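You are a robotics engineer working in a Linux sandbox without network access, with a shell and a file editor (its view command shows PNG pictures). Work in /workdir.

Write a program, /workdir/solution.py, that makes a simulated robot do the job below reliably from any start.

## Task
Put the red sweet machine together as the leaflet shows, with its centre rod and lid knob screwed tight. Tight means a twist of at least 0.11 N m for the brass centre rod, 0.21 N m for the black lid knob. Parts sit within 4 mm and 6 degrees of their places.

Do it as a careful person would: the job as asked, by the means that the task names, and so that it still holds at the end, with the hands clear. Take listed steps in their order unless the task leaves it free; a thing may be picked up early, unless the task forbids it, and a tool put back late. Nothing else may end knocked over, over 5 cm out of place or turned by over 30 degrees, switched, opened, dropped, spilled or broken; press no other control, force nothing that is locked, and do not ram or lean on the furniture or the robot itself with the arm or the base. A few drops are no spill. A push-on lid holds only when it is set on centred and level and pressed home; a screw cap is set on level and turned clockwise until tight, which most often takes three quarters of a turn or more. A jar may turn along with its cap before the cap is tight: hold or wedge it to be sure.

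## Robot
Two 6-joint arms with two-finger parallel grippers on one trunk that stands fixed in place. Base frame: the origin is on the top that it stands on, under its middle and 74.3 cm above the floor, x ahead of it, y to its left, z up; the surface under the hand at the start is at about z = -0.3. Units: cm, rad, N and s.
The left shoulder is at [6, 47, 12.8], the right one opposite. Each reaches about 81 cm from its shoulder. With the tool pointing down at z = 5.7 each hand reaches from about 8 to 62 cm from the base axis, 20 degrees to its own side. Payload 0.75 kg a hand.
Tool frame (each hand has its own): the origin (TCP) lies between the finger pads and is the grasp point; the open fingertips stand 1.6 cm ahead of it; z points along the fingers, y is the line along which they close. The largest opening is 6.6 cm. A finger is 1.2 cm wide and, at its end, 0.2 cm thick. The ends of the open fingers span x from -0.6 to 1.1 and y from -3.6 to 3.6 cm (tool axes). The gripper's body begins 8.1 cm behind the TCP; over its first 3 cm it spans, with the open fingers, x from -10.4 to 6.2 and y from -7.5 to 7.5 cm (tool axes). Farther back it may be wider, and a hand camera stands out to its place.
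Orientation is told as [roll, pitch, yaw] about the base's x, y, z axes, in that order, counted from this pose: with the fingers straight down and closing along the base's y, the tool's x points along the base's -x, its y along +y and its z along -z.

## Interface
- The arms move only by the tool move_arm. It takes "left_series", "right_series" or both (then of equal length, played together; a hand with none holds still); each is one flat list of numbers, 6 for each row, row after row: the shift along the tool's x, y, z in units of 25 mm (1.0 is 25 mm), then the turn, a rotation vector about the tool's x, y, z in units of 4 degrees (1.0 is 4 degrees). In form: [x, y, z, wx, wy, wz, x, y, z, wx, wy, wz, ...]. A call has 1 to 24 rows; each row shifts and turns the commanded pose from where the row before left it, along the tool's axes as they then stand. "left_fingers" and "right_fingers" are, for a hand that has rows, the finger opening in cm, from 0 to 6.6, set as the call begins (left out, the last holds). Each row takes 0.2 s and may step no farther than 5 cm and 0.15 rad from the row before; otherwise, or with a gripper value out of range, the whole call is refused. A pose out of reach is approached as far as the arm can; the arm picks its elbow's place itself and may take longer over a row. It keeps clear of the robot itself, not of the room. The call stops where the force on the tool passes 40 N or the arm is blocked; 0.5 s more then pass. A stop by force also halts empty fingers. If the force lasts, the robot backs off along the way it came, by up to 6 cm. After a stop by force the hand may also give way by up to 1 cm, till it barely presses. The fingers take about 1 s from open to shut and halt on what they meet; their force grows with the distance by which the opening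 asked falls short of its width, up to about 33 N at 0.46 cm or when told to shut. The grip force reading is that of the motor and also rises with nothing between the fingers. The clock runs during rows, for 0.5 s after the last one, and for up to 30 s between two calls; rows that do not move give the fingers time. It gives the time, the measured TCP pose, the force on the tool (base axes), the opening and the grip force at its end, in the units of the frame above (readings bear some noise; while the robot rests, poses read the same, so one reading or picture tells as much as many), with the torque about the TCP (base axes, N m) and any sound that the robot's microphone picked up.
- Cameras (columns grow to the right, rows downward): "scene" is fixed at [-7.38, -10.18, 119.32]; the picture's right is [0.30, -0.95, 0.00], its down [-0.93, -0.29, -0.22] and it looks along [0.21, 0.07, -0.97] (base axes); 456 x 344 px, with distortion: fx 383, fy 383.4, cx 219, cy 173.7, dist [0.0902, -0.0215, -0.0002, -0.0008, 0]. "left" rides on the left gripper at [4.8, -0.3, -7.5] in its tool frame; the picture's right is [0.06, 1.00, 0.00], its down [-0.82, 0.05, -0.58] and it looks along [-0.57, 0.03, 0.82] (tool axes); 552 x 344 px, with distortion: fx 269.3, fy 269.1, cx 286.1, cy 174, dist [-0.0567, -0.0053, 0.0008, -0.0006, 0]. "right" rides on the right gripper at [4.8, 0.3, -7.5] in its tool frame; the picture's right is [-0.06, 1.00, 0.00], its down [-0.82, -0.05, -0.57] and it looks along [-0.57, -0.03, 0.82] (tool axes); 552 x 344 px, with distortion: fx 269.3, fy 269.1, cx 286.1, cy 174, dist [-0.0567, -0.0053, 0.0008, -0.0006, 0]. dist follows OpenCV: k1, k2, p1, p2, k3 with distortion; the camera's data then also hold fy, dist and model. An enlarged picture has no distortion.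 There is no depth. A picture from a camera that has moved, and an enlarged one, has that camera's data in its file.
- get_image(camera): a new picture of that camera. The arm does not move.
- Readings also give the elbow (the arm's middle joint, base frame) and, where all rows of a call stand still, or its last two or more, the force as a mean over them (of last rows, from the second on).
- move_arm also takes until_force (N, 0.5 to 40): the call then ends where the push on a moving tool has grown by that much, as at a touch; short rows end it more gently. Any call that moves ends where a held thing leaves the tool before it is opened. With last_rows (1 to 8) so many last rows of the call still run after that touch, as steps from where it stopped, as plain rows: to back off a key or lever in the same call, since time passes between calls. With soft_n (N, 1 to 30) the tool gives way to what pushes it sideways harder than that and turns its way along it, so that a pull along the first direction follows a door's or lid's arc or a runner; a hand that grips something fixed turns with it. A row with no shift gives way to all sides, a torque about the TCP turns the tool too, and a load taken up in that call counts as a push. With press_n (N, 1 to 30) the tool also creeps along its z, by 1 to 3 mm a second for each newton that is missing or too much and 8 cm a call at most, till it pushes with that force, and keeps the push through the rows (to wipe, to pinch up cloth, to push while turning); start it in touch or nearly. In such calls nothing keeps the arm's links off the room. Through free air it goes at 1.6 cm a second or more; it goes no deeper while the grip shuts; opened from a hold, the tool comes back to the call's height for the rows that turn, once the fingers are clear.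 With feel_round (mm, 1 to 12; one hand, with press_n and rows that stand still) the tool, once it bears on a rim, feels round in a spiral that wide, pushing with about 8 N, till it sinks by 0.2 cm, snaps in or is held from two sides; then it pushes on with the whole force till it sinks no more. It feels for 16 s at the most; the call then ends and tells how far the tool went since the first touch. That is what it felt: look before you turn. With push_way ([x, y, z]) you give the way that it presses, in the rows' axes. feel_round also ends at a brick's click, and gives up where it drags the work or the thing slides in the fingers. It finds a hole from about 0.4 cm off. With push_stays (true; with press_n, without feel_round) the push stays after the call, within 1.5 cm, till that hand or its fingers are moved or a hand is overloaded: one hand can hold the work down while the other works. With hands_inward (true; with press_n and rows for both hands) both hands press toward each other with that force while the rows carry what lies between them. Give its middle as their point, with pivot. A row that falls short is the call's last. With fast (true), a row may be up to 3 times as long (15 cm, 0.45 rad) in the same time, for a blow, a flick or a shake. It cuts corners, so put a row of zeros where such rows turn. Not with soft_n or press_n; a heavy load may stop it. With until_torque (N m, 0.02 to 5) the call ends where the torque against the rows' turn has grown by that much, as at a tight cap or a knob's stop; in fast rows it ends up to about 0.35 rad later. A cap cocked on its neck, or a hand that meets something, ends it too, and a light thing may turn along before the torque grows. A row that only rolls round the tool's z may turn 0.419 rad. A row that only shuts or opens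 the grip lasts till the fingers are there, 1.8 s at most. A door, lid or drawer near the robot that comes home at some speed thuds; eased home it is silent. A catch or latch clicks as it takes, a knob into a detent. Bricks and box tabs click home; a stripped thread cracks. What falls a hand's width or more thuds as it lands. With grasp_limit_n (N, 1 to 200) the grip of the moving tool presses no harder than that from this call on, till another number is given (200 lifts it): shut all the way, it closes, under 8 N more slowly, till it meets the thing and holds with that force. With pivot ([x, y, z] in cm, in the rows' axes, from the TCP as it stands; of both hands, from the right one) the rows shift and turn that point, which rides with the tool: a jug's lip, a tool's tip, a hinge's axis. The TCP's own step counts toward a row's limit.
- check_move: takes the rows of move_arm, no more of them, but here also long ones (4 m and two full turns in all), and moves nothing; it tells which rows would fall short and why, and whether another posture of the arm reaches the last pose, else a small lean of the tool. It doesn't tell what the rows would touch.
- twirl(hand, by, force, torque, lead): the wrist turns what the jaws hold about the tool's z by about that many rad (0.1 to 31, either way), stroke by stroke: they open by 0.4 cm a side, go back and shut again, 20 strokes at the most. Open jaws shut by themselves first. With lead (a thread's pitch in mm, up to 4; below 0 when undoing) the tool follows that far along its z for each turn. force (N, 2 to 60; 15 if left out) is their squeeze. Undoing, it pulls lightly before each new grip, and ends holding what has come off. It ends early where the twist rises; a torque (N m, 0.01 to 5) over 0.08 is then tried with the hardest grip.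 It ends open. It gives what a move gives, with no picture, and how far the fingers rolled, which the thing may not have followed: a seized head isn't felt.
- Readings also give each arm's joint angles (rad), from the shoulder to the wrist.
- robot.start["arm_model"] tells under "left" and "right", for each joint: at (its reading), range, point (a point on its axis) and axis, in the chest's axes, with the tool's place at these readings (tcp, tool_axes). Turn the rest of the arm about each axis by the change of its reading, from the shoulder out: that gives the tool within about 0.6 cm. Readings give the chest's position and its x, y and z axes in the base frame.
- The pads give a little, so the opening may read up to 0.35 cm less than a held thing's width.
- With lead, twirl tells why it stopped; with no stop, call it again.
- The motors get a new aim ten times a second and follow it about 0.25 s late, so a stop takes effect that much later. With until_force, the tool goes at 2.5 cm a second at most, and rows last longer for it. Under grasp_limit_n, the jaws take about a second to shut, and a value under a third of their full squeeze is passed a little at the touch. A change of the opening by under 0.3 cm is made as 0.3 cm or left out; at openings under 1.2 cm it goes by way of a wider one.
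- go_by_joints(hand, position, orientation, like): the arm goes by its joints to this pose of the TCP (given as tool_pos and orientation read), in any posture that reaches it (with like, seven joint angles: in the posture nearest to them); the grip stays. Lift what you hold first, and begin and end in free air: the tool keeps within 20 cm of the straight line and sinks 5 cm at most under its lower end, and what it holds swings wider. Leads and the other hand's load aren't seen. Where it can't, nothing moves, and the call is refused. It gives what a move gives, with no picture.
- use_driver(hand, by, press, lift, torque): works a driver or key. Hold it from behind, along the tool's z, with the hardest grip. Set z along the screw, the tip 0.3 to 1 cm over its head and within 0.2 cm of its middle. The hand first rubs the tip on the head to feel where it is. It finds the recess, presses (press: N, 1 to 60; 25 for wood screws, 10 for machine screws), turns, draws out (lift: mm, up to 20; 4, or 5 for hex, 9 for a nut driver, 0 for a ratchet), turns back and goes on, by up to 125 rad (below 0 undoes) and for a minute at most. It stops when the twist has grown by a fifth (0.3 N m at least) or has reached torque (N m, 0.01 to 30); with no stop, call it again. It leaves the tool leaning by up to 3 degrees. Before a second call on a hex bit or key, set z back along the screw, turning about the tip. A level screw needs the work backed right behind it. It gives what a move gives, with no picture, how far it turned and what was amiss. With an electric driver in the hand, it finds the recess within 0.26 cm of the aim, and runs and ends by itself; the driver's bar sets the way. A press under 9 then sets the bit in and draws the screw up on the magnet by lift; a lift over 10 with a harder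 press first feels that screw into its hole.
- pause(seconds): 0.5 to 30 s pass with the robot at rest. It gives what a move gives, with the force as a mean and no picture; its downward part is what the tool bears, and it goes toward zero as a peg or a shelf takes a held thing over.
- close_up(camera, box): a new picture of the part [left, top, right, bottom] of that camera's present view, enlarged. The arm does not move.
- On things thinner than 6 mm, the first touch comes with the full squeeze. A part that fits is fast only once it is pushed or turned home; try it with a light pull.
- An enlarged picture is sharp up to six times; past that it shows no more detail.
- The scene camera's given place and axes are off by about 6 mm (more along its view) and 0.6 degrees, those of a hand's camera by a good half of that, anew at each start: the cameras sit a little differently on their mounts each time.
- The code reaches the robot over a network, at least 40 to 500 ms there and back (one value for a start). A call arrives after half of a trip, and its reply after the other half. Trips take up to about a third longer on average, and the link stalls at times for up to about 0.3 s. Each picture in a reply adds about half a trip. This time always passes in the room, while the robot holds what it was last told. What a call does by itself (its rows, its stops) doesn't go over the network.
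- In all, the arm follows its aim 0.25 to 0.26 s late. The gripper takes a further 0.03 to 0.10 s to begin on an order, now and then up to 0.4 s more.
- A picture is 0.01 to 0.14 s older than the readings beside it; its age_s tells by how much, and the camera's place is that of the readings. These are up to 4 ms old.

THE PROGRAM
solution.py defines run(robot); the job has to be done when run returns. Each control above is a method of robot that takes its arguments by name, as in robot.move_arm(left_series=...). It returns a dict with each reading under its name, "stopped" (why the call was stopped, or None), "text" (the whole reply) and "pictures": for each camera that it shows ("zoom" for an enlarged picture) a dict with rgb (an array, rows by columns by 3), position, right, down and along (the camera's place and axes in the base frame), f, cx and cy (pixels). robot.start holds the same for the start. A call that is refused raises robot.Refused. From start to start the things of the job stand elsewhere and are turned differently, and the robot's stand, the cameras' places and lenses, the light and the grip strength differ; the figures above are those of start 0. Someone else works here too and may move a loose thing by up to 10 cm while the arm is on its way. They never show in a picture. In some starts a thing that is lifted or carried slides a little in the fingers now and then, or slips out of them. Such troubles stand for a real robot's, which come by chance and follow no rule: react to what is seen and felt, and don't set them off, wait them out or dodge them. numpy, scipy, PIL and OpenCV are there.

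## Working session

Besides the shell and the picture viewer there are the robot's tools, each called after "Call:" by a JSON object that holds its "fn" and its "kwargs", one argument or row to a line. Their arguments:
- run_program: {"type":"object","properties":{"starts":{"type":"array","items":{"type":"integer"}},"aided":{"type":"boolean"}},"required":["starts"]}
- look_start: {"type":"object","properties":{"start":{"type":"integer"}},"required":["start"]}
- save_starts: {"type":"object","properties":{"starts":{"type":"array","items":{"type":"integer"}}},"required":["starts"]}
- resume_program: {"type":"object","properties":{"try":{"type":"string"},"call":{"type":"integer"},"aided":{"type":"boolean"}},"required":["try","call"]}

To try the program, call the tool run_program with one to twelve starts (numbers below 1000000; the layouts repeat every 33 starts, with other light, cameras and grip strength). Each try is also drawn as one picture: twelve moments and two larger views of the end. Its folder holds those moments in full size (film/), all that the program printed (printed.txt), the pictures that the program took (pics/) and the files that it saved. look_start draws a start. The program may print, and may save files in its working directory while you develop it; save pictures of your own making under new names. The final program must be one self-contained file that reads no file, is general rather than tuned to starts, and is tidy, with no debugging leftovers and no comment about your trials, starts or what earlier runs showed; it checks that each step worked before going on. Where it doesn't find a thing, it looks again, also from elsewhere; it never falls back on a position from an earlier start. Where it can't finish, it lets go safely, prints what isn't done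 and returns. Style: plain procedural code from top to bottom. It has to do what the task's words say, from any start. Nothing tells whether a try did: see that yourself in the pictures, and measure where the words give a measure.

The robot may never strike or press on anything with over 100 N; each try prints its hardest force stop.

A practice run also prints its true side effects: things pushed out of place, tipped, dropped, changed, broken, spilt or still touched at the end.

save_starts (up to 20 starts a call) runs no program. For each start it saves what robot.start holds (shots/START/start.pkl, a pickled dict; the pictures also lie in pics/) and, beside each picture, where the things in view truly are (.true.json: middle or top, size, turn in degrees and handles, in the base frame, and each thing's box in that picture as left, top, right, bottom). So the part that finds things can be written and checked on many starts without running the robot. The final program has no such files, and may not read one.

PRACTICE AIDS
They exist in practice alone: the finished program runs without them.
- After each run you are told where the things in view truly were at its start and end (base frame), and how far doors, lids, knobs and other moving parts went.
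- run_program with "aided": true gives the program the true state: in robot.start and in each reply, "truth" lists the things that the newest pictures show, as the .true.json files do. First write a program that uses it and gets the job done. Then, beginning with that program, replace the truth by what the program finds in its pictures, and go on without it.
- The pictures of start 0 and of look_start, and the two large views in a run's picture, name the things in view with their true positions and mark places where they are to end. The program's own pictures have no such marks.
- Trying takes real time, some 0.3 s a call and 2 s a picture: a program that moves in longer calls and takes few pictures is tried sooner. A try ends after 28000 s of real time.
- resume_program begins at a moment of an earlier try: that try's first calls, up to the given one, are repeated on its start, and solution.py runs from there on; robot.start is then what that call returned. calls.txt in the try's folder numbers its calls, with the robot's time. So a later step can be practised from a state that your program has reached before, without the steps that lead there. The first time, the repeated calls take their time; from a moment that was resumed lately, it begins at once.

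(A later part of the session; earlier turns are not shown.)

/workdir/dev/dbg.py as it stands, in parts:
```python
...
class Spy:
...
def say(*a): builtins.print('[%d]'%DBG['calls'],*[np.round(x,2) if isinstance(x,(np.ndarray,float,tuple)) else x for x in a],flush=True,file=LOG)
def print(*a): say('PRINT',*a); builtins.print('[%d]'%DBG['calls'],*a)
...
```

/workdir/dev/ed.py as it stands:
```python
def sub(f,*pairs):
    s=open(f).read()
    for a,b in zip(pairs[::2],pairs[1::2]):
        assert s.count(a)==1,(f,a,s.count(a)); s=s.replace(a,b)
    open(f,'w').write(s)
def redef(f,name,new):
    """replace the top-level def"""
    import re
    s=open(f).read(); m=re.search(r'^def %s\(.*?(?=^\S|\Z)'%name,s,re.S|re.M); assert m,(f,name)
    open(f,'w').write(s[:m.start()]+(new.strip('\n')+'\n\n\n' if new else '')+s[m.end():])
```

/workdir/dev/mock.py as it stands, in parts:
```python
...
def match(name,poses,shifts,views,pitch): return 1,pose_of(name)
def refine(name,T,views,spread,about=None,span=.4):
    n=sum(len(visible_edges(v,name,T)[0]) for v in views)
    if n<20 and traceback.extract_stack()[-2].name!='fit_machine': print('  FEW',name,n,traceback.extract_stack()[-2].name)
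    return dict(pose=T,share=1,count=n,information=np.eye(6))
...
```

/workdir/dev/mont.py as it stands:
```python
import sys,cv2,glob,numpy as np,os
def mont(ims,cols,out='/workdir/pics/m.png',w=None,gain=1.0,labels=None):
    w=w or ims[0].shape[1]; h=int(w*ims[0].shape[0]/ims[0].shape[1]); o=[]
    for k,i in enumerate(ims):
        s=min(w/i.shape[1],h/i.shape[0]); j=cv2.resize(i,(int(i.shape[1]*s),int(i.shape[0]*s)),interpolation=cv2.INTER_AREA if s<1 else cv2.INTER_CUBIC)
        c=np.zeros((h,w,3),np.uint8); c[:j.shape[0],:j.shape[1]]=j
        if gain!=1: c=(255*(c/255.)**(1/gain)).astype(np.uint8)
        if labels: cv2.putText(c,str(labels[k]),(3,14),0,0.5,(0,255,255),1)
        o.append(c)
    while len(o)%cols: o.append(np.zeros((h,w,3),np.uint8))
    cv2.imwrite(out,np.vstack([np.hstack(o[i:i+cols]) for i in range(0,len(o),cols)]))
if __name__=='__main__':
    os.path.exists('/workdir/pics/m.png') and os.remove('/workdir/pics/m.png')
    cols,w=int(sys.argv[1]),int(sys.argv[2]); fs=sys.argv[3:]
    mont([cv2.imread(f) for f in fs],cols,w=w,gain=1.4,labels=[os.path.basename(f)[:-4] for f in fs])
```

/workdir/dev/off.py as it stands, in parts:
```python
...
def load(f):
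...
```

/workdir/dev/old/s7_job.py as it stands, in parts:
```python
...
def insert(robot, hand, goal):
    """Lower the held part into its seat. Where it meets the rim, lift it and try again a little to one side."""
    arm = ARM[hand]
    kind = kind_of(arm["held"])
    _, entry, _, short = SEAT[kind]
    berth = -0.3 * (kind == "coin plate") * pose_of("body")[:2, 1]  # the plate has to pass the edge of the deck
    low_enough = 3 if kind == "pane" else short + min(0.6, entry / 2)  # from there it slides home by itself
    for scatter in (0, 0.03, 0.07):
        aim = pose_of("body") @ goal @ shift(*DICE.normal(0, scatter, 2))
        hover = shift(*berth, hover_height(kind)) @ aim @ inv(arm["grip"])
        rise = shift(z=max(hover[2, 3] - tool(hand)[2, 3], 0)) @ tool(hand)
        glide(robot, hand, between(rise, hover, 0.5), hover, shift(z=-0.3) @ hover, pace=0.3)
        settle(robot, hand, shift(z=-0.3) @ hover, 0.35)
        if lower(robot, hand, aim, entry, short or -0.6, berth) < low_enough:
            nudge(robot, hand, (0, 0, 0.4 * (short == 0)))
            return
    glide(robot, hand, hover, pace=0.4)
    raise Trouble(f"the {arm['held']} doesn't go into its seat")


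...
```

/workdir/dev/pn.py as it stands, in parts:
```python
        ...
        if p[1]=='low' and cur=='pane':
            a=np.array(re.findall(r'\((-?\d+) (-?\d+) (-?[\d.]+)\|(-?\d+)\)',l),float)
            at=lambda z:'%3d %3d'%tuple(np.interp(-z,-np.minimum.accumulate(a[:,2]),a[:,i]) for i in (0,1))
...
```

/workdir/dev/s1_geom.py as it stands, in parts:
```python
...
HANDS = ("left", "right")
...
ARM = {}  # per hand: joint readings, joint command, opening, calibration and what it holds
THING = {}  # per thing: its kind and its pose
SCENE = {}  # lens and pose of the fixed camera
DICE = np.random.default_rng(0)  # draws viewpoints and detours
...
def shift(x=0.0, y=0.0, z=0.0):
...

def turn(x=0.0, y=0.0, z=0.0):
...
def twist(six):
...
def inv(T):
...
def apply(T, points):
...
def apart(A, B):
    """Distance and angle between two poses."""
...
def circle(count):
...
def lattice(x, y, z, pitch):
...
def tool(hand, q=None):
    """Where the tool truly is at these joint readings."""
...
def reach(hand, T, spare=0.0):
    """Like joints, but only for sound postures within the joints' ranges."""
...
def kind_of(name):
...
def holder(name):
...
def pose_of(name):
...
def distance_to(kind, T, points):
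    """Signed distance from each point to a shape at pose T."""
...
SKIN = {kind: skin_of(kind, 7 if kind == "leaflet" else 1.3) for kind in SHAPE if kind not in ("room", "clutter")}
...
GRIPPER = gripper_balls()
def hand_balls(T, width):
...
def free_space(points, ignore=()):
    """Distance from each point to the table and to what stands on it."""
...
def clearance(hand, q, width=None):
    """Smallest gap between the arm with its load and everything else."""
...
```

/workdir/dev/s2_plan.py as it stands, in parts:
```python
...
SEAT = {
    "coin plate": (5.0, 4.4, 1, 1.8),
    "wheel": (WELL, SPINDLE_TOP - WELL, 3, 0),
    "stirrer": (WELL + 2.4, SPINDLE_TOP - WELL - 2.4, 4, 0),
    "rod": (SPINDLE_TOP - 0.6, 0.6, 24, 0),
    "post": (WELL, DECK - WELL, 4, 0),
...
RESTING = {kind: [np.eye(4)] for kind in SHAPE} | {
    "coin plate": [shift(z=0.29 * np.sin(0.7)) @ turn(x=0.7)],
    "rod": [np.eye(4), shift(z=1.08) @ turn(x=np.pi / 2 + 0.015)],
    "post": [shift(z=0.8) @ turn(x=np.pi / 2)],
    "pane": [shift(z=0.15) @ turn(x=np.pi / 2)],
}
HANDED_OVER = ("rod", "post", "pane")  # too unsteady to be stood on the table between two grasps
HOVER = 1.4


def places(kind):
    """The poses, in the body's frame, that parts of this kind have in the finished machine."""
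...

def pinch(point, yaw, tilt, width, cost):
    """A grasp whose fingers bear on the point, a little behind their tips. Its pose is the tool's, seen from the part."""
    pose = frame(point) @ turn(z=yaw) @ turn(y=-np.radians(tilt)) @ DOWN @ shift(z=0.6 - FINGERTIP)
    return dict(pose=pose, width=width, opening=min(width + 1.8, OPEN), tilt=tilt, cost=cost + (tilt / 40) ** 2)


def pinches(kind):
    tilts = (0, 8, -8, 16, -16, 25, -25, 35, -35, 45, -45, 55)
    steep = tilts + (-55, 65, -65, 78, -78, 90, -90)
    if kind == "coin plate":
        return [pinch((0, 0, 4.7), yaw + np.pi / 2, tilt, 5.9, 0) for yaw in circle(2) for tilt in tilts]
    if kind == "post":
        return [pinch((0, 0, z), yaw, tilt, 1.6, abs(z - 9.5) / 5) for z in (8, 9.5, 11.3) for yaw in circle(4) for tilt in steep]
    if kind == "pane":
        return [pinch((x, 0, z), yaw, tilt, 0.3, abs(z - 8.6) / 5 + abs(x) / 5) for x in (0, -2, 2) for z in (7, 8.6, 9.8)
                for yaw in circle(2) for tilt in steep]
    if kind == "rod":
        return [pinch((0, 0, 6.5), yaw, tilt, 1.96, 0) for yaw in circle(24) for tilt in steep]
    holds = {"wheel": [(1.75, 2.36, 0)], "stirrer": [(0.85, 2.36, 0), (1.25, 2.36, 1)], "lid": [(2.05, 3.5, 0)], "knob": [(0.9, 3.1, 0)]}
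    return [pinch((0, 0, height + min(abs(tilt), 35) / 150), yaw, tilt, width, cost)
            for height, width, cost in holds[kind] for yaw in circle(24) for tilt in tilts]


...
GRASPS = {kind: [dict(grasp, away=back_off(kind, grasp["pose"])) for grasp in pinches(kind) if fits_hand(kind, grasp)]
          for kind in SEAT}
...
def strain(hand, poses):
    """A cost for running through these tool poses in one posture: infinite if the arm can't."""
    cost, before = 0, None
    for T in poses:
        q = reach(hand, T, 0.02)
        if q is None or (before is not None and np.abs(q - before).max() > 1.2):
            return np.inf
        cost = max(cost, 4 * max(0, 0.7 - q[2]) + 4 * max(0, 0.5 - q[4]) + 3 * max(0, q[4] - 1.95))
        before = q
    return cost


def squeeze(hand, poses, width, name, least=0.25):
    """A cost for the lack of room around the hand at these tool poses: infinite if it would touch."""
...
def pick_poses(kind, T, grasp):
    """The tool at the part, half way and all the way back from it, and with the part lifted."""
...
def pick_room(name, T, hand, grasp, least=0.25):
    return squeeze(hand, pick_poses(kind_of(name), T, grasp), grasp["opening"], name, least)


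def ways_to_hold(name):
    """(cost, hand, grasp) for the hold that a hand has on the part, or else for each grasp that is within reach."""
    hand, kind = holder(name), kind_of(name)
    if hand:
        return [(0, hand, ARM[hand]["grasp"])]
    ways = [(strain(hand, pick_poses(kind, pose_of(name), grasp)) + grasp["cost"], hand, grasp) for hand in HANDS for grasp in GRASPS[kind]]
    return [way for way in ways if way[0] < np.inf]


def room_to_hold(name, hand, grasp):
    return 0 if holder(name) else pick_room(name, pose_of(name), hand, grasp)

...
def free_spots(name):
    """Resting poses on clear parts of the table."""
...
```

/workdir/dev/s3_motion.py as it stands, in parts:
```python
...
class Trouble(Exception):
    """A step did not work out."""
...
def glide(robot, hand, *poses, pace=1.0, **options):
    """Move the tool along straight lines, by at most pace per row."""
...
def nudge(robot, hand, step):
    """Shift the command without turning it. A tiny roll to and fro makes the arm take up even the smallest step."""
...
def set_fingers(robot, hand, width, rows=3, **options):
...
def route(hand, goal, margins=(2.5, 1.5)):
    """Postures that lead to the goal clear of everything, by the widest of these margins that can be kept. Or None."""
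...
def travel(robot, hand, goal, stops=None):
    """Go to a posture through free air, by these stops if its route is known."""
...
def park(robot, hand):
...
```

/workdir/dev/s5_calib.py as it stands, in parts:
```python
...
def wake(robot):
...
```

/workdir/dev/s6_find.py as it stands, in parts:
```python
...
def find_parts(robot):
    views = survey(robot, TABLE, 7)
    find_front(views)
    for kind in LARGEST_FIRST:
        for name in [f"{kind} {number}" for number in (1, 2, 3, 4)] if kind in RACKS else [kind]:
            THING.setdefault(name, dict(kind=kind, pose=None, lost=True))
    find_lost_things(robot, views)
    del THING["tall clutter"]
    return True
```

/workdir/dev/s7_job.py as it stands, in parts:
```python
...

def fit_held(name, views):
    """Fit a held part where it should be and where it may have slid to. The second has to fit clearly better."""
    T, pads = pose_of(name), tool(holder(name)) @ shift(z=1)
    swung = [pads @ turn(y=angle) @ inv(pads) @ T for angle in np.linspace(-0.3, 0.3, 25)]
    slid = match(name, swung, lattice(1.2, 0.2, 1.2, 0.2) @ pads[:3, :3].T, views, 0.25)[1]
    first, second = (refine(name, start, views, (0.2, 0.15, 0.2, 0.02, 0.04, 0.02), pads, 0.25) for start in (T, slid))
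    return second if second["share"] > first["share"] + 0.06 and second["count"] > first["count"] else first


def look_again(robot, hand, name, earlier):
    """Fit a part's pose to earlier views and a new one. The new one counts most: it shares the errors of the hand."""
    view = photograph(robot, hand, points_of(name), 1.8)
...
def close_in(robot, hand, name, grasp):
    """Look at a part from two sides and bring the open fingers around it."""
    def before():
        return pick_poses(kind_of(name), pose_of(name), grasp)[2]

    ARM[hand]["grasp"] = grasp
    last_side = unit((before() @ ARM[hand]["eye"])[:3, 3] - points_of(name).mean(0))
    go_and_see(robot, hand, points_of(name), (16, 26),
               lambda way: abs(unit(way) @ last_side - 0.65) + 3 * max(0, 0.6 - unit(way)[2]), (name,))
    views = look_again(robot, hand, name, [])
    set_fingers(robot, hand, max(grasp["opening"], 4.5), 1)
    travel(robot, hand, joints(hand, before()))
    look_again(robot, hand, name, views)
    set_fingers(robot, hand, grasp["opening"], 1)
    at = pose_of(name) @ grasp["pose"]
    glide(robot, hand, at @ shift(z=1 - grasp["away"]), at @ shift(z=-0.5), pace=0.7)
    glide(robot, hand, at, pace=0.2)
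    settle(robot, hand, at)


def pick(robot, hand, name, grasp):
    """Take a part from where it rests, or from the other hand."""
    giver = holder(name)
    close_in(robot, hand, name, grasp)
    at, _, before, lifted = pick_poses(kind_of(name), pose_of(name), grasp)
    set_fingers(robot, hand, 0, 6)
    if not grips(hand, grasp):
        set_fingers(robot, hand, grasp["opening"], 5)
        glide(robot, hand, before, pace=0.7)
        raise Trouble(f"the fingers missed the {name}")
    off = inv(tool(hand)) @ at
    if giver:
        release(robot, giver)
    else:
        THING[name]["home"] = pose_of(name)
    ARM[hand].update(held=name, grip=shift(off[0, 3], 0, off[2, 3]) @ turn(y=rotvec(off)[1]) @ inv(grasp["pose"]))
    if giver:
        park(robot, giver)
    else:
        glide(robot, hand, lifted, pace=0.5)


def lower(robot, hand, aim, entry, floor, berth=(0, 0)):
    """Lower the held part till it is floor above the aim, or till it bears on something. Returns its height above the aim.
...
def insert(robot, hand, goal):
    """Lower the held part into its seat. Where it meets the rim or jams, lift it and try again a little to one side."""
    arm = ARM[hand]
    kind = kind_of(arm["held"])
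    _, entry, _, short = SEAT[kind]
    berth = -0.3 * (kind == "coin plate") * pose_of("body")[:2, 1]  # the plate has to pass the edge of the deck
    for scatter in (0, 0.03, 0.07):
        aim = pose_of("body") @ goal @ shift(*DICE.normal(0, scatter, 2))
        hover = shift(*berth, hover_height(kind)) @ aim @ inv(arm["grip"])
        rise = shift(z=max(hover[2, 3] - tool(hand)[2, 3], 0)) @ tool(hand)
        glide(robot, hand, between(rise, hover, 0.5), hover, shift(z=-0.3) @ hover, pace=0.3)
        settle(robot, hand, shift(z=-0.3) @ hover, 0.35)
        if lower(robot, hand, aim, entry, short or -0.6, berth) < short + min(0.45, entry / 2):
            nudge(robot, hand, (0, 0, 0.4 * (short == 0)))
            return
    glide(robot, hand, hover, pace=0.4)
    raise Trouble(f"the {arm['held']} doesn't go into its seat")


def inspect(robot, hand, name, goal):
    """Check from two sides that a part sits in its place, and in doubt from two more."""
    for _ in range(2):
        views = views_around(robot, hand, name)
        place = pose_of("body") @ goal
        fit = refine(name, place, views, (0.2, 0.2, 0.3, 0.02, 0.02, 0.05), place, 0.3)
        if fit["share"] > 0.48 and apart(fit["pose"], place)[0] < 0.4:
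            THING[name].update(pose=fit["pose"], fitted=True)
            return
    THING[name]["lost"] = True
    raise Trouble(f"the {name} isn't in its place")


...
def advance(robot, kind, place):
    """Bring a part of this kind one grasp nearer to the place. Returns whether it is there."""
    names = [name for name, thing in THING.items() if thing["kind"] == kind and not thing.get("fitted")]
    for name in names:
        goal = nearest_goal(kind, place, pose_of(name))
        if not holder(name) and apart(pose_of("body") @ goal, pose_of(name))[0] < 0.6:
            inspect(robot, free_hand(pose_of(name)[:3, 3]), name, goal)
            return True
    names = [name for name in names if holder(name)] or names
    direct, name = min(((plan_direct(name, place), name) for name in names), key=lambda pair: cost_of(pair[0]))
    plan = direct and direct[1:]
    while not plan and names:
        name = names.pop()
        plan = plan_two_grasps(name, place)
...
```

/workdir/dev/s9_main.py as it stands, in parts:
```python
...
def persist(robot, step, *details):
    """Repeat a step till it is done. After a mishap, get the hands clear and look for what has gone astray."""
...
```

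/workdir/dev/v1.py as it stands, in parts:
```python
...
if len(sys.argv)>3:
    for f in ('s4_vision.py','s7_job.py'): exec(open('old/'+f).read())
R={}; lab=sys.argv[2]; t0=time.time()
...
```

```bash
cd /workdir/dev; cat > a.py <<'E'
exec(open('off.py').read())
np.set_printoptions(precision=2)
rows=[]
for d in sorted(glob.glob('../runs/03[456]*')):
    if not os.path.exists(d+'/motion.txt'): continue
    a,t,s,si,c=pickle.load(open(sorted(glob.glob(d+'/state_*.pkl'))[-1],'rb')); ARM.update(a); THING.clear(); THING.update(t); SCENE.update(s)
    M=np.loadtxt(d+'/motion.txt')
    best=None
    for m in M:
        h=HANDS[int(m[1])]; q=m[10:16]
        T=tool(h,q)
        if T[2,3]>22 or T[0,3]>32: continue
        c,r=hand_balls(T,4)
        g=distance_to('room',np.eye(4),c)-r
        if best is None or g.min()<best[0]: best=(g.min(),d[8:],int(m[0]),q,c[g.argmin()],GRIPPER[g.argmin()][:4],apart(T,tool(h,m[4:10]))[0])
    if best: rows.append(best)
for r in sorted(rows,key=lambda r:r[0])[:16]: print('%.1f'%r[0],*r[1:6],'%.1f'%r[6])
E
python3 a.py
```

```text
1.3 035_start77 1150 [-1.52  0.39  1.8   0.15  0.99 -2.05] [5.16 4.53 8.87] [ 4.8  0.  -7.7  1.4] 0.3
1.5 035_start83 199 [ 0.74 -0.1   2.71  1.11  0.98  0.64] [ 19.38 -35.19   5.15] [ -9.5   0.  -11.6   2.9] 0.2
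1.6 036_start90 836 [-0.84 -0.73  2.7  -0.36  0.84 -2.17] [14.62 43.22 16.3 ] [ -9.5   0.  -11.6   2.9] 0.2
1.7 036_start93 1099 [-0.42 -0.62  2.79  0.49  0.83 -1.42] [ 16.5  -44.62  14.07] [ 1.   6.4 -8.6  1.8] 0.3
1.7 036_start92 301 [-1.71  0.17  2.16  0.17  0.79  1.4 ] [ 1.3   8.23 10.17] [-1.3  6.4 -8.6  1.8] 0.2
1.8 034_start48 171 [-1.54  0.62  1.27  0.11  1.26 -1.98] [ 6.61 -0.1   8.65] [ 1.57  1.56 -4.2   1.09] 0.5
1.8 035_start76 229 [-1.6  -0.38  2.7  -0.07  0.79  2.27] [ 8.8  35.75 11.43] [-1.3 -6.4 -8.6  1.8] 0.2
2.1 035_start70 1135 [-1.5   0.69  1.27  0.17  1.25 -2.31] [ 7.03  0.83 10.15] [ 1.   6.4 -8.6  1.8] 0.8
2.6 036_start94 786 [-0.13 -0.77  2.65 -0.9   0.9  -1.77] [17.1  45.28 16.5 ] [ -9.5   0.  -11.6   2.9] 0.2
2.9 035_start68 1793 [-2.08  0.22  1.5  -0.15  1.74 -1.53] [-5.71  8.88 27.07] [ -9.5   0.  -11.6   2.9] 0.6
3.0 035_start66 224 [ 1.48  0.88  0.88 -0.02  1.39 -0.32] [ 4.98  6.42 11.3 ] [ 1.   6.4 -8.6  1.8] 2.5
3.1 035_start67 282 [-1.69  0.12  2.23 -0.03  0.77  2.17] [-1.17 10.55 10.47] [ 1.   6.4 -8.6  1.8] 0.4
3.1 035_start71 1046 [-1.45  0.24  1.39  0.03  1.24  0.  ] [ 5.37  0.88 28.11] [ 1.  -6.4 -8.6  1.8] 0.6
3.2 034_start41 135 [ 1.83 -0.17  1.88 -0.34  1.22  1.79] [-1.35 -8.37 30.78] [ 1.   6.4 -8.6  1.8] 0.8
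3.2 036_start96 158 [-1.54  0.44  1.06  0.13  1.83 -1.67] [ 4.98  1.62 27.47] [ 4.8  0.  -7.7  1.4] 1.5
3.3 034_start51 281 [-1.82 -0.02  1.79  0.55  1.28 -2.25] [ 3.8   5.19 29.28] [ 1.  -6.4 -8.6  1.8] 1.0
```

View /workdir/runs/036_start93/film.png

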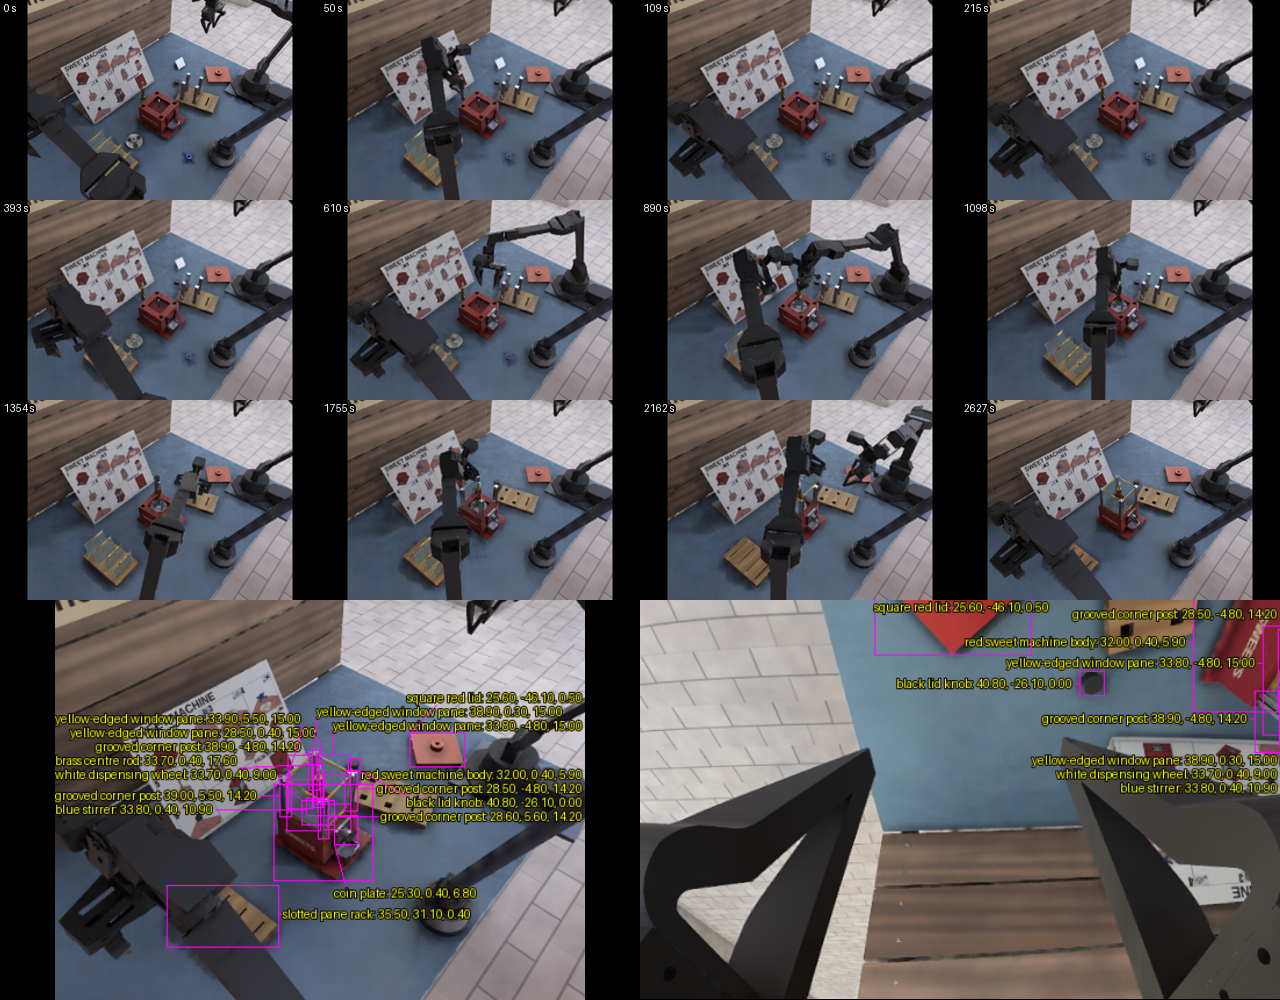

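```bash
cd /workdir/dev; mkdir -p old36; cp s?_*.py old36/; cat ed.py; cat > a.py <<'E'
from ed import *
sub('s2_plan.py',
'''            for height, width, cost in holds[kind] for yaw in circle(24) for tilt in tilts]''',
'''            for height, width, cost in holds[kind] for yaw in circle(24 if kind == "knob" else HUB_FLATS) for tilt in tilts]''',
'''HOVER = 1.4
''','''HUB_FLATS = 16  # a hub that is pinched between its flats rolls in the fingers
HOVER = 1.4
''',
'''        cost = max(cost, 4 * max(0, 0.7 - q[2]) + 4 * max(0, 0.5 - q[4]) + 3 * max(0, q[4] - 1.95))''',
'''        cost = max(cost, 4 * max(0, 0.7 - q[2], 2 * (q[2] - 2.65)) + 4 * max(0, 0.5 - q[4]) + 3 * max(0, q[4] - 1.95))''',
'''    return squeeze(hand, pick_poses(kind_of(name), T, grasp), grasp["opening"], name, least)''',
'''    sunk = min(apply(T, SKIN[kind_of(name)])[:, 2].min(), 0)  # a part may be seen a little below the table
    return squeeze(hand, pick_poses(kind_of(name), shift(z=-sunk) @ T, grasp), grasp["opening"], name, least)''',
'''def pinch(point,''','''def misfit(kind, A, B):
    """How far any point of a part moves between two poses."""
    return np.linalg.norm(apply(A, SKIN[kind]) - apply(B, SKIN[kind]), axis=1).max()


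def pinch(point,''')
redef('s2_plan.py','ways_to_hold','''def ways_to_hold(name):
    """(cost, hand, grasp) for the hold that a hand has on the part, or else for each grasp that is within reach."""
    hand, kind = holder(name), kind_of(name)
    if hand:
        return [(0, hand, ARM[hand]["grasp"])]
    ways = []
    for grasp in GRASPS[kind]:
        repetition = sum(max(0, 0.7 - apart(grasp["pose"], tried)[1]) for tried in THING[name].get("tried", []))
        ways += [(strain(hand, pick_poses(kind, pose_of(name), grasp)) + grasp["cost"] + repetition, hand, grasp) for hand in HANDS]
    return [way for way in ways if way[0] < np.inf]
''')
redef('s7_job.py','fit_held','''def fit_held(name, views):
    """Fit a held part where it should be, and where it may have rolled or slid to. These have to fit clearly better."""
    T, pads = pose_of(name), tool(holder(name)) @ shift(z=1)
    rolled = [T @ turn(z=angle) for angle in np.linspace(-0.21, 0.21, 15)] if kind_of(name) in HUBBED else [T]
    swung = [pads @ turn(y=angle) @ inv(pads) @ T for angle in np.linspace(-0.3, 0.3, 25)]
    starts = [T] + [match(name, poses, lattice(far, 0.2, far, 0.2) @ pads[:3, :3].T, views, 0.25)[1]
                    for poses, far in ((rolled, 0.4), (swung, 1.2))]
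    first, *others = (refine(name, start, views, (0.2, 0.15, 0.2, 0.02, 0.04, 0.02), pads, 0.25) for start in starts)
    better = [fit for fit in others if fit["share"] > first["share"] + 0.05 and fit["count"] > first["count"]]
    return max(better, key=lambda fit: fit["share"], default=first)
''')
sub('s2_plan.py','''HUB_FLATS = 16  # a hub that is pinched between its flats rolls in the fingers
''','''HUBBED = ("wheel", "stirrer", "lid")  # held by a hub with 16 flats, which rolls till two of them lie on the pads
''','circle(24 if kind == "knob" else HUB_FLATS)','circle(16 if kind in HUBBED else 24)')
sub('s7_job.py',
'''    at = pose_of(name) @ grasp["pose"]
    glide(robot, hand, at @ shift(z=1 - grasp''','''    THING[name].setdefault("tried", []).append(grasp["pose"])
    at = pose_of(name) @ grasp["pose"]
    glide(robot, hand, at @ shift(z=1 - grasp''',
'''    off = inv(tool(hand)) @ at
''','''    THING[name]["tried"].pop()
    off = inv(tool(hand)) @ at
''',
'''        if lower(robot, hand, aim, entry, short or -0.6, berth) < short + min(0.45, entry / 2):
            nudge(robot, hand, (0, 0, 0.4 * (short == 0)))
            return
''','''        height = lower(robot, hand, aim, entry, short or -0.6, berth)
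        if height < short + (0.45 if kind == "pane" else 0.27):
            nudge(robot, hand, (0, 0, 0.4 * (short == 0)))
            return
        if height < entry - 1:
            break
''',
'''Where it meets the rim or jams, lift it''','''Where it meets the rim, lift it''',
'''apart(fit["pose"], place)[0] < 0.4:''','''misfit(kind_of(name), fit["pose"], place) < 0.4:''',
'''apart(pose_of("body") @ goal, pose_of(name))[0] < 0.6:''','''misfit(kind, pose_of("body") @ goal, pose_of(name)) < 0.6:''')
E
python3 a.py; cat > a.py <<'E'
exec(open('off.py').read())
import re
D={}
for f in sorted(glob.glob('../runs/03[56]_start*/log.txt')):
    for l in open(f):
        p=l.split()
        if p[1]=='inspect': k=p[2].replace('coin','coin plate')
        if p[1]=='off':
            v=np.array([float(x) for x in re.findall(r'-?[\d.]+',l[l.index('('):])])
            D.setdefault(k,[]).append((misfit(k,np.eye(4),twist(np.r_[v[:3],np.radians(v[3:])])),*v[:3]))
for k,v in D.items(): v=np.array(v); print(k,np.sort(v[:,0])[-9:],np.median(v,axis=0))
E
python3 a.py
```

```text
def sub(f,*pairs):
    s=open(f).read()
    for a,b in zip(pairs[::2],pairs[1::2]):
        assert s.count(a)==1,(f,a,s.count(a)); s=s.replace(a,b)
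    open(f,'w').write(s)
def redef(f,name,new):
    """replace the top-level def"""
    import re
    s=open(f).read(); m=re.search(r'^def %s\(.*?(?=^\S|\Z)'%name,s,re.S|re.M); assert m,(f,name)
    open(f,'w').write(s[:m.start()]+(new.strip('\n')+'\n\n\n' if new else '')+s[m.end():])
coin plate [0.14 0.14 0.14 0.14 0.14 0.15 0.17 0.18 0.19] [ 0.13 -0.01 -0.04 -0.01]
wheel [0.18 0.18 0.19 0.24 0.27 0.28 0.28 0.34 0.36] [0.16 0.   0.01 0.01]
stirrer [0.09 0.09 0.1  0.1  0.11 0.11 0.12 0.21 0.34] [ 0.09  0.   -0.03  0.01]
rod [0.07 0.07 0.07 0.08 0.08 0.08 0.08 0.08 0.09] [ 0.05  0.    0.   -0.03]
post [ 0.11  0.11  0.12  0.12  0.12  0.13  0.15  0.16 11.46] [0.07 0.01 0.   0.03]
pane [0.2  0.2  0.21 0.22 0.25 0.28 0.3  0.38 0.44] [ 0.13 -0.04  0.01  0.03]
lid [0.22 0.23 0.25 0.31 0.77 0.84 0.86 0.92 1.03] [ 0.22 -0.04 -0.02  0.06]
knob [0.14 0.14 0.16 0.16 0.19 0.2  0.22 0.39 0.4 ] [ 0.1   0.04 -0.02  0.  ]
```

```bash
cd /workdir/dev; cat > a.py <<'E'
from ed import *
sub('s7_job.py',
'''    THING[name]["lost"] = True
    raise Trouble(f"the {name} isn't in its place")''','''    THING[name].update(lost=True, doubts=THING[name]["doubts"] + 1)
    raise Trouble(f"the {name} isn't in its place")''',
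'''        if not holder(name) and misfit(kind, pose_of("body") @ goal, pose_of(name)) < 0.6:''',
'''        if not holder(name) and THING[name]["doubts"] < 2 and misfit(kind, pose_of("body") @ goal, pose_of(name)) < 0.8:''',
'''    THING[name].setdefault("tried", []).append(grasp["pose"])''','''    THING[name]["tried"].append(grasp["pose"])''',
'''    THING[name]["tried"].pop()
''','''    THING[name].update(tried=[], doubts=0)
''')
sub('s2_plan.py','THING[name].get("tried", [])','THING[name]["tried"]')
sub('s6_find.py','dict(kind=kind, pose=None, lost=True)','dict(kind=kind, pose=None, lost=True, tried=[], doubts=0)')
E
python3 a.py; grep -h ANCHOR ../runs/036*/log.txt | awk '{print $4}' | sort -n | tail -12 | tr '\n' ' '; echo; grep -c ANCHOR ../runs/036*/log.txt | tr '\n' ' '; echo; grep "settled" ../runs/036*/log.txt | grep -v start93 | awk '$NF>0.6' | cut -c9-120 | head -20; cat mock.py; cat s5_calib.py
```

```text
0.27 0.27 0.29 0.29 0.34 0.37 0.4 0.44 0.52 0.55 0.58 0.62 
../runs/036_start82/log.txt:0 ../runs/036_start85/log.txt:1 ../runs/036_start86/log.txt:1 ../runs/036_start87/log.txt:1 ../runs/036_start89/log.txt:2 ../runs/036_start90/log.txt:2 ../runs/036_start91/log.txt:2 ../runs/036_start92/log.txt:0 ../runs/036_start93/log.txt:0 ../runs/036_start94/log.txt:2 ../runs/036_start95/log.txt:0 ../runs/036_start96/log.txt:2 
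036_start82/log.txt:[386]   settled (-0.02 0.11 -0.06|-0.0 0.9 0.4) from 0.62
036_start82/log.txt:[1578]   settled (0.07 -0.02 -0.30|0.5 1.2 -0.2) from 0.69
036_start82/log.txt:[1627]   settled (-0.08 0.07 0.09|0.2 0.4 0.1) from 0.72
036_start87/log.txt:[470]   settled (-0.07 0.05 0.10|0.4 1.0 -0.0) from 0.67
036_start87/log.txt:[1278]   settled (-0.05 -0.03 -0.06|-0.2 0.5 -0.2) from 0.64
"""mock.py starts... : control flow + planning on a perfect kinematic robot, no vision"""
import json,time,sys,glob,pickle,traceback
for f in sorted(glob.glob('s[0-9]_*.py'))+['truth.py']: exec(compile(open(f).read(),f,'exec'))
M={}
def take_readings(r,old=take_readings): return old(r) if 'time' in r else r
def anchor(robot,hand): ARM[hand]['calls']=0
def give(q): return np.zeros(6),np.zeros(6)+1e-6
STIFFNESS=STIFFNESS*1e3
def play(robot,hand,commands,**o):
    a=ARM[hand]; M['calls']+=(len(commands)+23)//24; M['rows']+=len(commands)
    for c in commands:
        d,an=apart(chain(a['command'])[0],chain(c)[0]); a['command']=c
        if d>4.6 or an>.145: print('  BIG ROW',round(d,1),round(an,3),traceback.extract_stack()[-3].name)
    a['q']=commands[-1]
    if hand+'_fingers' in o: a['width']=o[hand+'_fingers'] or M['w']
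    t=[t['turned'] for t in (THING['rod'],THING['knob']) if 'turned' in t]
    return {'stopped':None,hand+'_wrist_force':[0,0,0],hand+'_wrist_torque':[0,0,.3*bool(t and t[-1]>25)]}
def photograph(robot,camera,points=None,margin=1): M['pics']+=1; return sight(camera)
def match(name,poses,shifts,views,pitch): return 1,pose_of(name)
def refine(name,T,views,spread,about=None,span=.4):
    n=sum(len(visible_edges(v,name,T)[0]) for v in views)
    if n<20 and traceback.extract_stack()[-2].name!='fit_machine': print('  FEW',name,n,traceback.extract_stack()[-2].name)
    return dict(pose=T,share=1,count=n,information=np.eye(6))
def pick(robot,hand,name,grasp,old=pick): M["picks"]=M.get("picks","")+" %s%s%d"%(name[:2],hand[0].upper(),grasp["tilt"]); M.update(w=grasp['width'],turn=0); return old(robot,hand,name,grasp)
def lower(robot,hand,aim,entry,floor,*a,old=lower,**k): return old(robot,hand,aim,entry,max(floor,0),*a,**k)
def find_lost_things(robot): pass
def calibrate_arms(robot): return True
def find_parts(robot):
    for h in HANDS: c=NOMINAL.copy(); c[14]=-z0; set_calibration(h,c)
    load_truth(th,z0); THING.setdefault('leaflet',dict(kind='leaflet',pose=upright(66,0,-np.pi/2)))
    for k in SEAT:
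        for i in range(4 if k in('post','pane') else 1):
            n=k+(' %d'%(i+1))*(k in('post','pane'))
            if n not in THING: THING[n]=dict(kind=k,pose=None); THING[n]['pose']=frame(free_spots(n)[0][:3,3])
    for h in HANDS: park(robot,h)
    return True
for s in map(int,sys.argv[1:]):
    th=max((json.load(open('../shots/%d/pics/000_%s.true.json'%(s,c)))['things'] for c in ('scene','left','right')),key=len)
    z0=th[0]['foot_top_z'][0]; THING.clear(); t0=time.time(); M.update(calls=0,rows=0,pics=0)
    class R: start=pickle.load(open('../shots/%d/start.pkl'%s,'rb'))
    print('start',s); run(R); print('  ',M['calls'],'calls',M['rows'],'rows',M.pop("picks"),flush=True)
# ---------------------------------------------------------------- calibrating the arms and cameras on the body

SIGHTINGS = []  # hand, joint readings, the deck's pose in the camera, and the weight of that pose
NOMINAL = np.r_[np.zeros(14), 0.5, np.zeros(3)]
PLAY = np.array([0.018, 0.004, 0.014, 0.04, 0.04, 0.04] + [0.35] * 3 + [0.005] * 3 + [0.2, 0.2, 0.6] + [0.006] * 3)


def wake(robot):
    start = robot.start
    for hand in HANDS:
        ARM[hand] = dict(held=None, calls=np.inf, trail=[], way=np.zeros(6), trim=np.zeros(6), drag=np.ones(6),
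                         lens=lens_of(start["pictures"][hand]))
    take_readings(start)
    for hand, arm in ARM.items():
        arm["command"] = arm["q"]
        arm["mount"] = inv(SHOULDER[hand] @ chain(arm["q"])[0]) @ camera_pose(start["pictures"][hand])
        set_calibration(hand, NOMINAL)
    SCENE.update(lens=lens_of(start["pictures"]["scene"]), pose=shift(z=NOMINAL[14]) @ camera_pose(start["pictures"]["scene"]))


def upright(x, y, yaw, z=0.0):
    return shift(x, y, z) @ turn(z=yaw)


def landmark():
    """The part by which the machine is made out, and the height of its flat top."""
    return ("lid", 1.2) if THING.get("lid", {}).get("fitted") else ("body", DECK)


def fit_machine(view, slack, swing):
    """The landmark's pose as one view shows it, sought within slack and swing of where it should be. None if unclear."""
    name, top = landmark()
    T, jump = pose_of(name), np.eye(4)
    if slack:
        pitch = max(0.35, slack / 18)
        poses = [T @ shift(z=z) @ turn(z=yaw) for yaw, z, _ in lattice(swing, 0.05 * (slack > 2), 0, 0.05) * (1, 20, 0)]
        jump = match(name, poses, lattice(slack, slack, 0, pitch), [view], 1.4 * pitch)[1] @ inv(T)
        view = dict(view, pose=inv(jump) @ view["pose"])  # moving the camera instead keeps the machine's parts together
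        T = refine(name, T, [view], [1] * 3 + [0.05] * 3, T @ shift(z=top), 0.7)["pose"]
    fit = refine(name, T, [view], [0.5] * 3 + [0.02] * 3 if slack else (0.2, 0.2, 0.1, 0.003, 0.003, 0.01), T @ shift(z=top), 0.33)
    return dict(fit, pose=jump @ fit["pose"]) if fit["share"] > 0.6 and fit["count"] > 40 else None


def note_sighting(hand, view, fit):
    covariance = np.linalg.inv(fit["information"] + 1e-3 * np.eye(6)) + np.diag([0.03] * 3 + [0.0017] * 3) ** 2
    weight = np.linalg.cholesky(np.linalg.inv(covariance)).T
    SIGHTINGS.append((hand, ARM[hand]["q"], inv(view["pose"]) @ fit["pose"] @ shift(z=DECK), weight))


def solve_calibration():
    """Fit both arms' errors and the body's place to all sightings. Returns how far each sighting is off, in sigmas."""
    def misses(values):
        rows = []
        for hand, errors in zip(HANDS, values[:36].reshape(2, 18)):
            set_calibration(hand, NOMINAL + PLAY * errors)
        for hand, q, seen, weight in SIGHTINGS:
            off = inv(tool(hand, q) @ ARM[hand]["eye"] @ seen) @ upright(*values[36:], DECK)
            rows.append(weight @ np.r_[off[:3, 3], off[2, 1], off[0, 2], off[1, 0]])
        return np.array(rows)

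    def costs(values):
        rows = misses(values)
        return np.r_[(rows / (1 + (rows ** 2).sum(1, keepdims=True) / 25) ** 0.3).ravel(), values[:36],
                     0.01 * (values[36:] - guess[36:])]

    stand = (*pose_of("body")[:2, 3], yaw_of(pose_of("body")))
    guess = np.concatenate([(ARM[hand]["calibration"] - NOMINAL) / PLAY for hand in HANDS] + [stand])
    values = least_squares(costs, guess, x_scale="jac", max_nfev=25, ftol=1e-5).x
    move_body(upright(*values[36:]))
    return np.sqrt((misses(values) ** 2).mean(1))


def move_body(T):
    """Put the body at T, with all that has been fitted to it."""
    change = T @ inv(THING["body"]["pose"])
    for name, thing in THING.items():
        if name == "body" or thing.get("fitted"):
            thing["pose"] = change @ thing["pose"]


def deck_points():
    name, top = landmark()
    return apply(pose_of(name), lattice(6, 6, 0, 3) + (0, 0, top + 0.1))


def machine_view(robot, hand, name, slack=2):
    """An enlarged picture of a part, its camera placed by what that camera sees of the machine. None if that is unclear.

    Where the machine is plainly seen to have been pushed aside, by slack at most, its pose follows.
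    """
    mark, top = landmark()
    wide = photograph(robot, hand, points_of(mark), max(1.5, 0.8 * slack))
    fit = fit_machine(wide, 0, 0)
    if slack and (not fit or fit["share"] < 0.7):
        wider = fit_machine(wide, slack, 0.4 if slack < 5 else 0.75)
        if wider and wider["share"] > 0.72 and wider["count"] > max(70, 1.1 * fit["count"] if fit else 0):
            fit = wider
    if not fit:
        return None
    seen, old = fit["pose"] @ shift(z=top), pose_of(mark) @ shift(z=top)
    distance, angle = apart(seen, old)
    if slack and (distance > 0.35 or angle > 0.025) and fit["share"] > 0.72 and fit["count"] > 70:
        move_body(upright(*seen[:2, 3], yaw_of(seen)) @ inv(upright(*old[:2, 3], yaw_of(old))) @ pose_of("body"))
    view = wide if name == mark else photograph(robot, hand, points_of(name), 2)
    return dict(view, pose=pose_of(mark) @ inv(fit["pose"]) @ view["pose"])


def calibrate(robot, hand, wanted=8):
    """Look at the body from postures that differ as much as can be, and fit the arm's errors to what is seen.

    Returns whether the body was made out often enough.
    """
    def merit(q):
        if not good:
            return unit(sight(hand, q)["pose"][:3, 3] - deck_points().mean(0))[2]
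        return min(np.linalg.norm((q - old) * (2, 1.5, 1.5, 1, 1, 0.5)) for old in tried)

    tried, good = [], 0
    park(robot, OTHER[hand])
    while good < wanted and len(tried) < 3 * good + 5:
        slack = (4.5, 4.5, 3, 1.5, 0.7)[min(good, 4)] if SIGHTINGS else 9
        options = viewpoints(hand, deck_points().mean(0), (20 if good else 28, 42), 2500)
        postures = sorted((q for q, way in options if unit(way)[2] > 0.55), key=merit, reverse=True)
        tried.append(next((q for q in postures if clearance(hand, q) > 4.5
                           and in_sight(sight(hand, q), deck_points(), ("body",)).mean() > 0.9), PARKED))
        travel(robot, hand, tried[-1])
        view = photograph(robot, hand, deck_points(), 1.5 + slack)
        fit = fit_machine(view, slack, 0.03 * slack if SIGHTINGS else np.pi / 4)
        if fit and fit["count"] > 100:
            note_sighting(hand, view, fit)
            good = sum(off < 3 for off, sighting in zip(solve_calibration(), SIGHTINGS) if sighting[0] == hand)
    return good >= wanted - 2
```

```bash
cd /workdir/dev; cat > a.py <<'E'
from ed import *
sub('mock.py','''    for h in HANDS: park(robot,h)
''','''    for n,t in THING.items():
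        t.update(tried=[],doubts=0)
        if t['kind'] in SEAT: t['pose']=shift(z=DICE.uniform(-.25,.1))@t['pose']
    for h in HANDS: park(robot,h)
''','''    a['q']=commands[-1]
''','''    a['q']=commands[-1]; M['q3']=max(M.get('q3',0),max(c[2] for c in commands))
''','''M.pop("picks"),''','''M.pop("picks"),'q3 %.2f'%M.pop('q3'),''')
E
python3 a.py; (python3 mock.py $(seq 0 2 32) > o1.txt 2>&1 & python3 mock.py $(seq 1 2 32) > o2.txt 2>&1; wait); grep -v "held a twist\|is assembled" o1.txt o2.txt | cut -d: -f2- | cut -c1-220
```

```text
Still running in the background as job /tmp/bash_jobs.1000/2a88b200785b (pid 24413).
```

```bash
cd /workdir/dev; grep -h -B3 "slipped out" ../runs/03[0-6]*/log.txt | cut -c1-170 | grep -v "look\|width" | head -40; grep -l "slipped out" ../runs/0*/log.txt; echo; grep "PRINT Trying" ../runs/03[456]*/log.txt | sed 's/.*Trying again: //; s/ [1-4]//' | sort | uniq -c | sort -rn
```

```text
     26 the pane can't be found
     12 no grasp brings a pane to its place
     10 the right arm stopped: it fell short of its aim
     10 the lid doesn't go into its seat
     10 no grasp brings a knob to its place
      8 the pane has slid in the fingers
      7 the pane doesn't go into its seat
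      5 the lid has slid in the fingers
      4 no clear way for the right arm
      4 no clear way for the left arm
      3 the wheel isn't where it was
      3 the post has slid in the fingers
      3 the pane isn't in its place
      3 the lid isn't in its place
      2 the wheel has slid in the fingers
      2 the rod has slid in the fingers
      2 the right arm stopped: row steps farther than a row can; nothing moved
      2 the lid isn't where it was
      1 the right arm stopped: stopped in row 7 (right hand): the held thing left the tool; the commanded pose is now the measured one
      1 the right arm stopped: stopped in row 6 (right hand): the held thing left the tool; the commanded pose is now the measured one
      1 the post doesn't go into its seat
      1 the pane isn't where it was
      1 the lid can't be made out in the fingers
      1 the left arm stopped: stopped in row 6 (left hand): the force on the tool passed its limit at6 N (the readings are from after the stop); the commanded pose is now the measured one
      1 the coin plate has slid in the fingers
      1 a straight move of the right hand is out of reach
```

```bash
cd /workdir/dev; grep -B3 -A12 "STOP.*left the tool" ../runs/03[0-6]*/log.txt | cut -c9-210 | grep -v "width" | head -60
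```

```text
035_start71/log.txt-[331] look rod ro:0.59/172 ro:0.91/124 ro:0.91/125 ro:0.90/123 ro:0.91/125 ro:0.91/125 ro:0.91/124 (0.05 -0.11 0.11|-0.0 0.2 0.6) TRUE [-22.72  14.05   6.05] yaw 113 tilt 0  err [ 0.
035_start71/log.txt-[334]   settled (0.05 0.09 -0.02|-0.3 0.1 -0.2)
035_start71/log.txt:[336] STOP stopped in row 7 (right hand): the held thing left the tool; the commanded pose is now the measured one
035_start71/log.txt-[336] PRINT Trying again: the right arm stopped: stopped in row 7 (right hand): the held thing left the tool; the commanded pose is now the measured one
035_start71/log.txt-[355] SURVEY [ 42. -12.   0.] 3
035_start71/log.txt-[355] guess rod 0.34@0.0 0.14@16.6 0.13@15.2 cpu 4
035_start71/log.txt-[360]   confirm rod True ro:0.81/122 ro:0.80/121 ro:0.79/120 ro:0.85/133 ro:0.88/137 ro:0.86/134 ro:0.85/133 ro:0.85/133 ro:0.87/136 off 0.22
035_start71/log.txt-[360] PICK rod right tilt 0 [0.  0.  6.5]
035_start71/log.txt-[362] look rod ro:0.81/129 ro:0.80/128 ro:0.80/128 ro:0.82/131 ro:0.79/127 ro:0.82/131 ro:0.82/131 (-0.04 -0.16 -0.12|-0.0 0.5 -0.1) TRUE [-22.6   14.13   6.05] yaw 121 tilt 0  err [
035_start71/log.txt-[365] look rod ro:0.58/170 ro:0.81/109 ro:0.81/109 ro:0.81/109 ro:0.81/110 ro:0.49/66 ro:0.82/111 (0.05 0.15 0.07|0.0 -0.2 0.5) TRUE [-22.6   14.13   6.05] yaw 121 tilt 0  err [ 0.  
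035_start71/log.txt-[372]   settled (0.00 -0.05 -0.06|0.3 0.6 -0.0)
035_start71/log.txt-[387] hold rod bo:0.93/208 bo:0.90/209 bo:0.89/51 ro:0.70/240 ro:0.70/238 (0.01 -0.03 0.07|-0.1 -0.4 0.0) TRUE [-0.14 -0.06 21.05] yaw -67 tilt 1  err [ 0.03 -0.01 -0.01]
035_start71/log.txt-[388]   settled (0.03 0.06 0.11|-0.4 -0.2 0.1)
035_start71/log.txt-[400]   low (-1 4 1.23|3)(-5 0 1.01|4)(-5 2 0.86|3)(1 3 0.67|2)(8 -4 0.46|3)(6 0 0.19|2)(5 0 0.05|2)(0 3 -0.06|2)(-3 -1 -0.06|5)(-2 -3 -0.07|6)(-3 -5 -0.07|7)(-5 -8 -0.07|9)

035_start71/log.txt-[1060] look lid li:0.72/190 li:0.85/86 li:0.85/86 li:0.85/86 li:0.85/86 li:0.87/88 li:0.84/85 (0.11 -0.05 0.01|-0.1 -0.1 -0.1) TRUE [-19.36  37.81   1.45] yaw -177 tilt 0  err [0.09 
035_start71/log.txt-[1065]   settled (0.09 -0.07 0.08|0.4 0.4 0.5)
035_start71/log.txt:[1068] STOP stopped in row 6 (right hand): the held thing left the tool; the commanded pose is now the measured one
035_start71/log.txt-[1068] PRINT Trying again: the right arm stopped: stopped in row 6 (right hand): the held thing left the tool; the commanded pose is now the measured one
035_start71/log.txt-[1088] SURVEY [ 40. -28.   0.] 3
035_start71/log.txt-[1088] guess lid 0.36@0.8 0.15@13.5 0.14@3.5 cpu 2
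035_start71/log.txt-[1094]   confirm lid True li:0.93/147 li:0.93/147 li:0.93/147 li:0.87/159 li:0.88/161 li:0.87/159 li:0.61/112 li:0.61/112 li:0.87/158 off 0.15
035_start71/log.txt-[1094] PICK lid right tilt 8 [0.  0.  2.1]
035_start71/log.txt-[1096] look lid li:0.93/140 li:0.92/138 li:0.93/139 li:0.93/139 li:0.92/138 li:0.93/140 li:0.93/140 (0.06 -0.00 0.06|0.0 -0.1 -0.0) TRUE [-19.27  33.24   1.45] yaw -179 tilt 0  err [
035_start71/log.txt-[1100] look lid li:0.68/171 li:0.84/85 li:0.84/85 li:0.42/42 li:0.35/35 li:0.85/86 li:0.84/85 (0.02 -0.11 0.01|-0.1 0.0 0.1) TRUE [-19.27  33.24   1.45] yaw -179 tilt 0  err [0.1  0.
035_start71/log.txt-[1104]   settled (0.04 -0.03 -0.03|-0.0 -0.0 0.1)
035_start71/log.txt-[1117] hold lid bo:0.82/101 bo:0.91/105 bo:0.00/0 li:0.80/245 li:0.80/245 (0.07 0.05 0.02|-0.1 -0.5 -0.1) TRUE [-0.05 -0.07 27.05] yaw -180 tilt 1  err [0.08 0.04 0.05]
035_start71/log.txt-[1118]   settled (0.03 0.16 0.26|0.1 0.3 -0.2)
035_start71/log.txt-[1140]   low (-2 0 4.58|7)(0 -7 4.40|8)(2 -6 4.24|7)(-2 1 3.99|6)(-2 -7 3.75|5)(-3 -4 3.48|6)(1 -1 3.35|6)(-4 -10 3.14|6)(-1 -9 2.91|1)(0 -3 2.35|4)(-2 -11 1.87|6)(-1 -12 1.16|5)(-2 
```

```bash
cd /workdir/dev; cat build.py; cat none.py; cat > e12.py <<'E'
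# drop tests: the part is let go on purpose, to practise the recovery
DROP=[]
@wrap
def _pick(old,robot,hand,name,grasp):
    old(robot,hand,name,grasp)
    if DROP:
        mode=DROP.pop()
        if mode=='topple':
            kind=kind_of(name); saved=RESTING[kind]; RESTING[kind]=[np.eye(4)]
            spots=[s for s in free_spots(name) if 12<s[0,3]<42 and abs(s[1,3])<32]; RESTING[kind]=saved
            spots.sort(key=lambda s:apart(s,pose_of(name))[0]-4*min(9,free_space(s[None,:3,3]+(0,0,12),(name,))[0],*[distance_to(t['kind'],t['pose'],s[None,:3,3]+(0,0,1))[0] for n,t in THING.items() if n!=name and t['pose'] is not None]))
            for s in spots:
                T=shift(z=2.5)@s@turn(z=DICE.uniform(0,6.3))@turn(y=0.3)@turn(z=DICE.uniform(0,6.3))@inv(ARM[hand]['grip']); q=reach(hand,T,0.05)
                if q is not None and clearance(hand,q)>1.5 and route(hand,q): travel(robot,hand,q); break
        THING[name].update(pose=pose_of(name),lost=True); ARM[hand]['held']=None
        set_fingers(robot,hand,grasp['width']+0.5,6); say('DROPPED',name,mode,pose_of(name)[:3,3])
        raise Trouble('dropped on purpose '+mode)
def run(robot):
    robot=Spy(robot)
    try:
        wake(robot); persist(robot,calibrate_arms); persist(robot,find_parts)
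        for kind,i,mode in (('post',0,'straight'),('rod',0,'topple'),('post',1,'topple'),('pane',0,'straight')):
            DROP.append(mode); persist(robot,advance,kind,places(kind)[i]); print('ok',kind,mode)
    except Trouble as t: print('STOPPED',t)
    except Exception: builtins.print(traceback.format_exc()[-700:])
E
```

```text
"""build.py [test.py [state.pkl]] -> ../solution.py"""
import sys,base64,os,glob
d=os.path.dirname(os.path.abspath(__file__))
src=''.join(open(f).read() for f in sorted(glob.glob(d+'/s[0-9]_*.py'))).rstrip()+'\n'
if len(sys.argv)>1:
    src+=open(d+'/truth.py').read()+open(d+'/dbg.py').read()
    src+='STATE=%r\n'%(base64.b64encode(open(sys.argv[2],'rb').read()) if len(sys.argv)>2 else None)+open(d+'/'+sys.argv[1]).read()
open(d+'/../solution.py','w').write(src); compile(src,'solution.py','exec')
```

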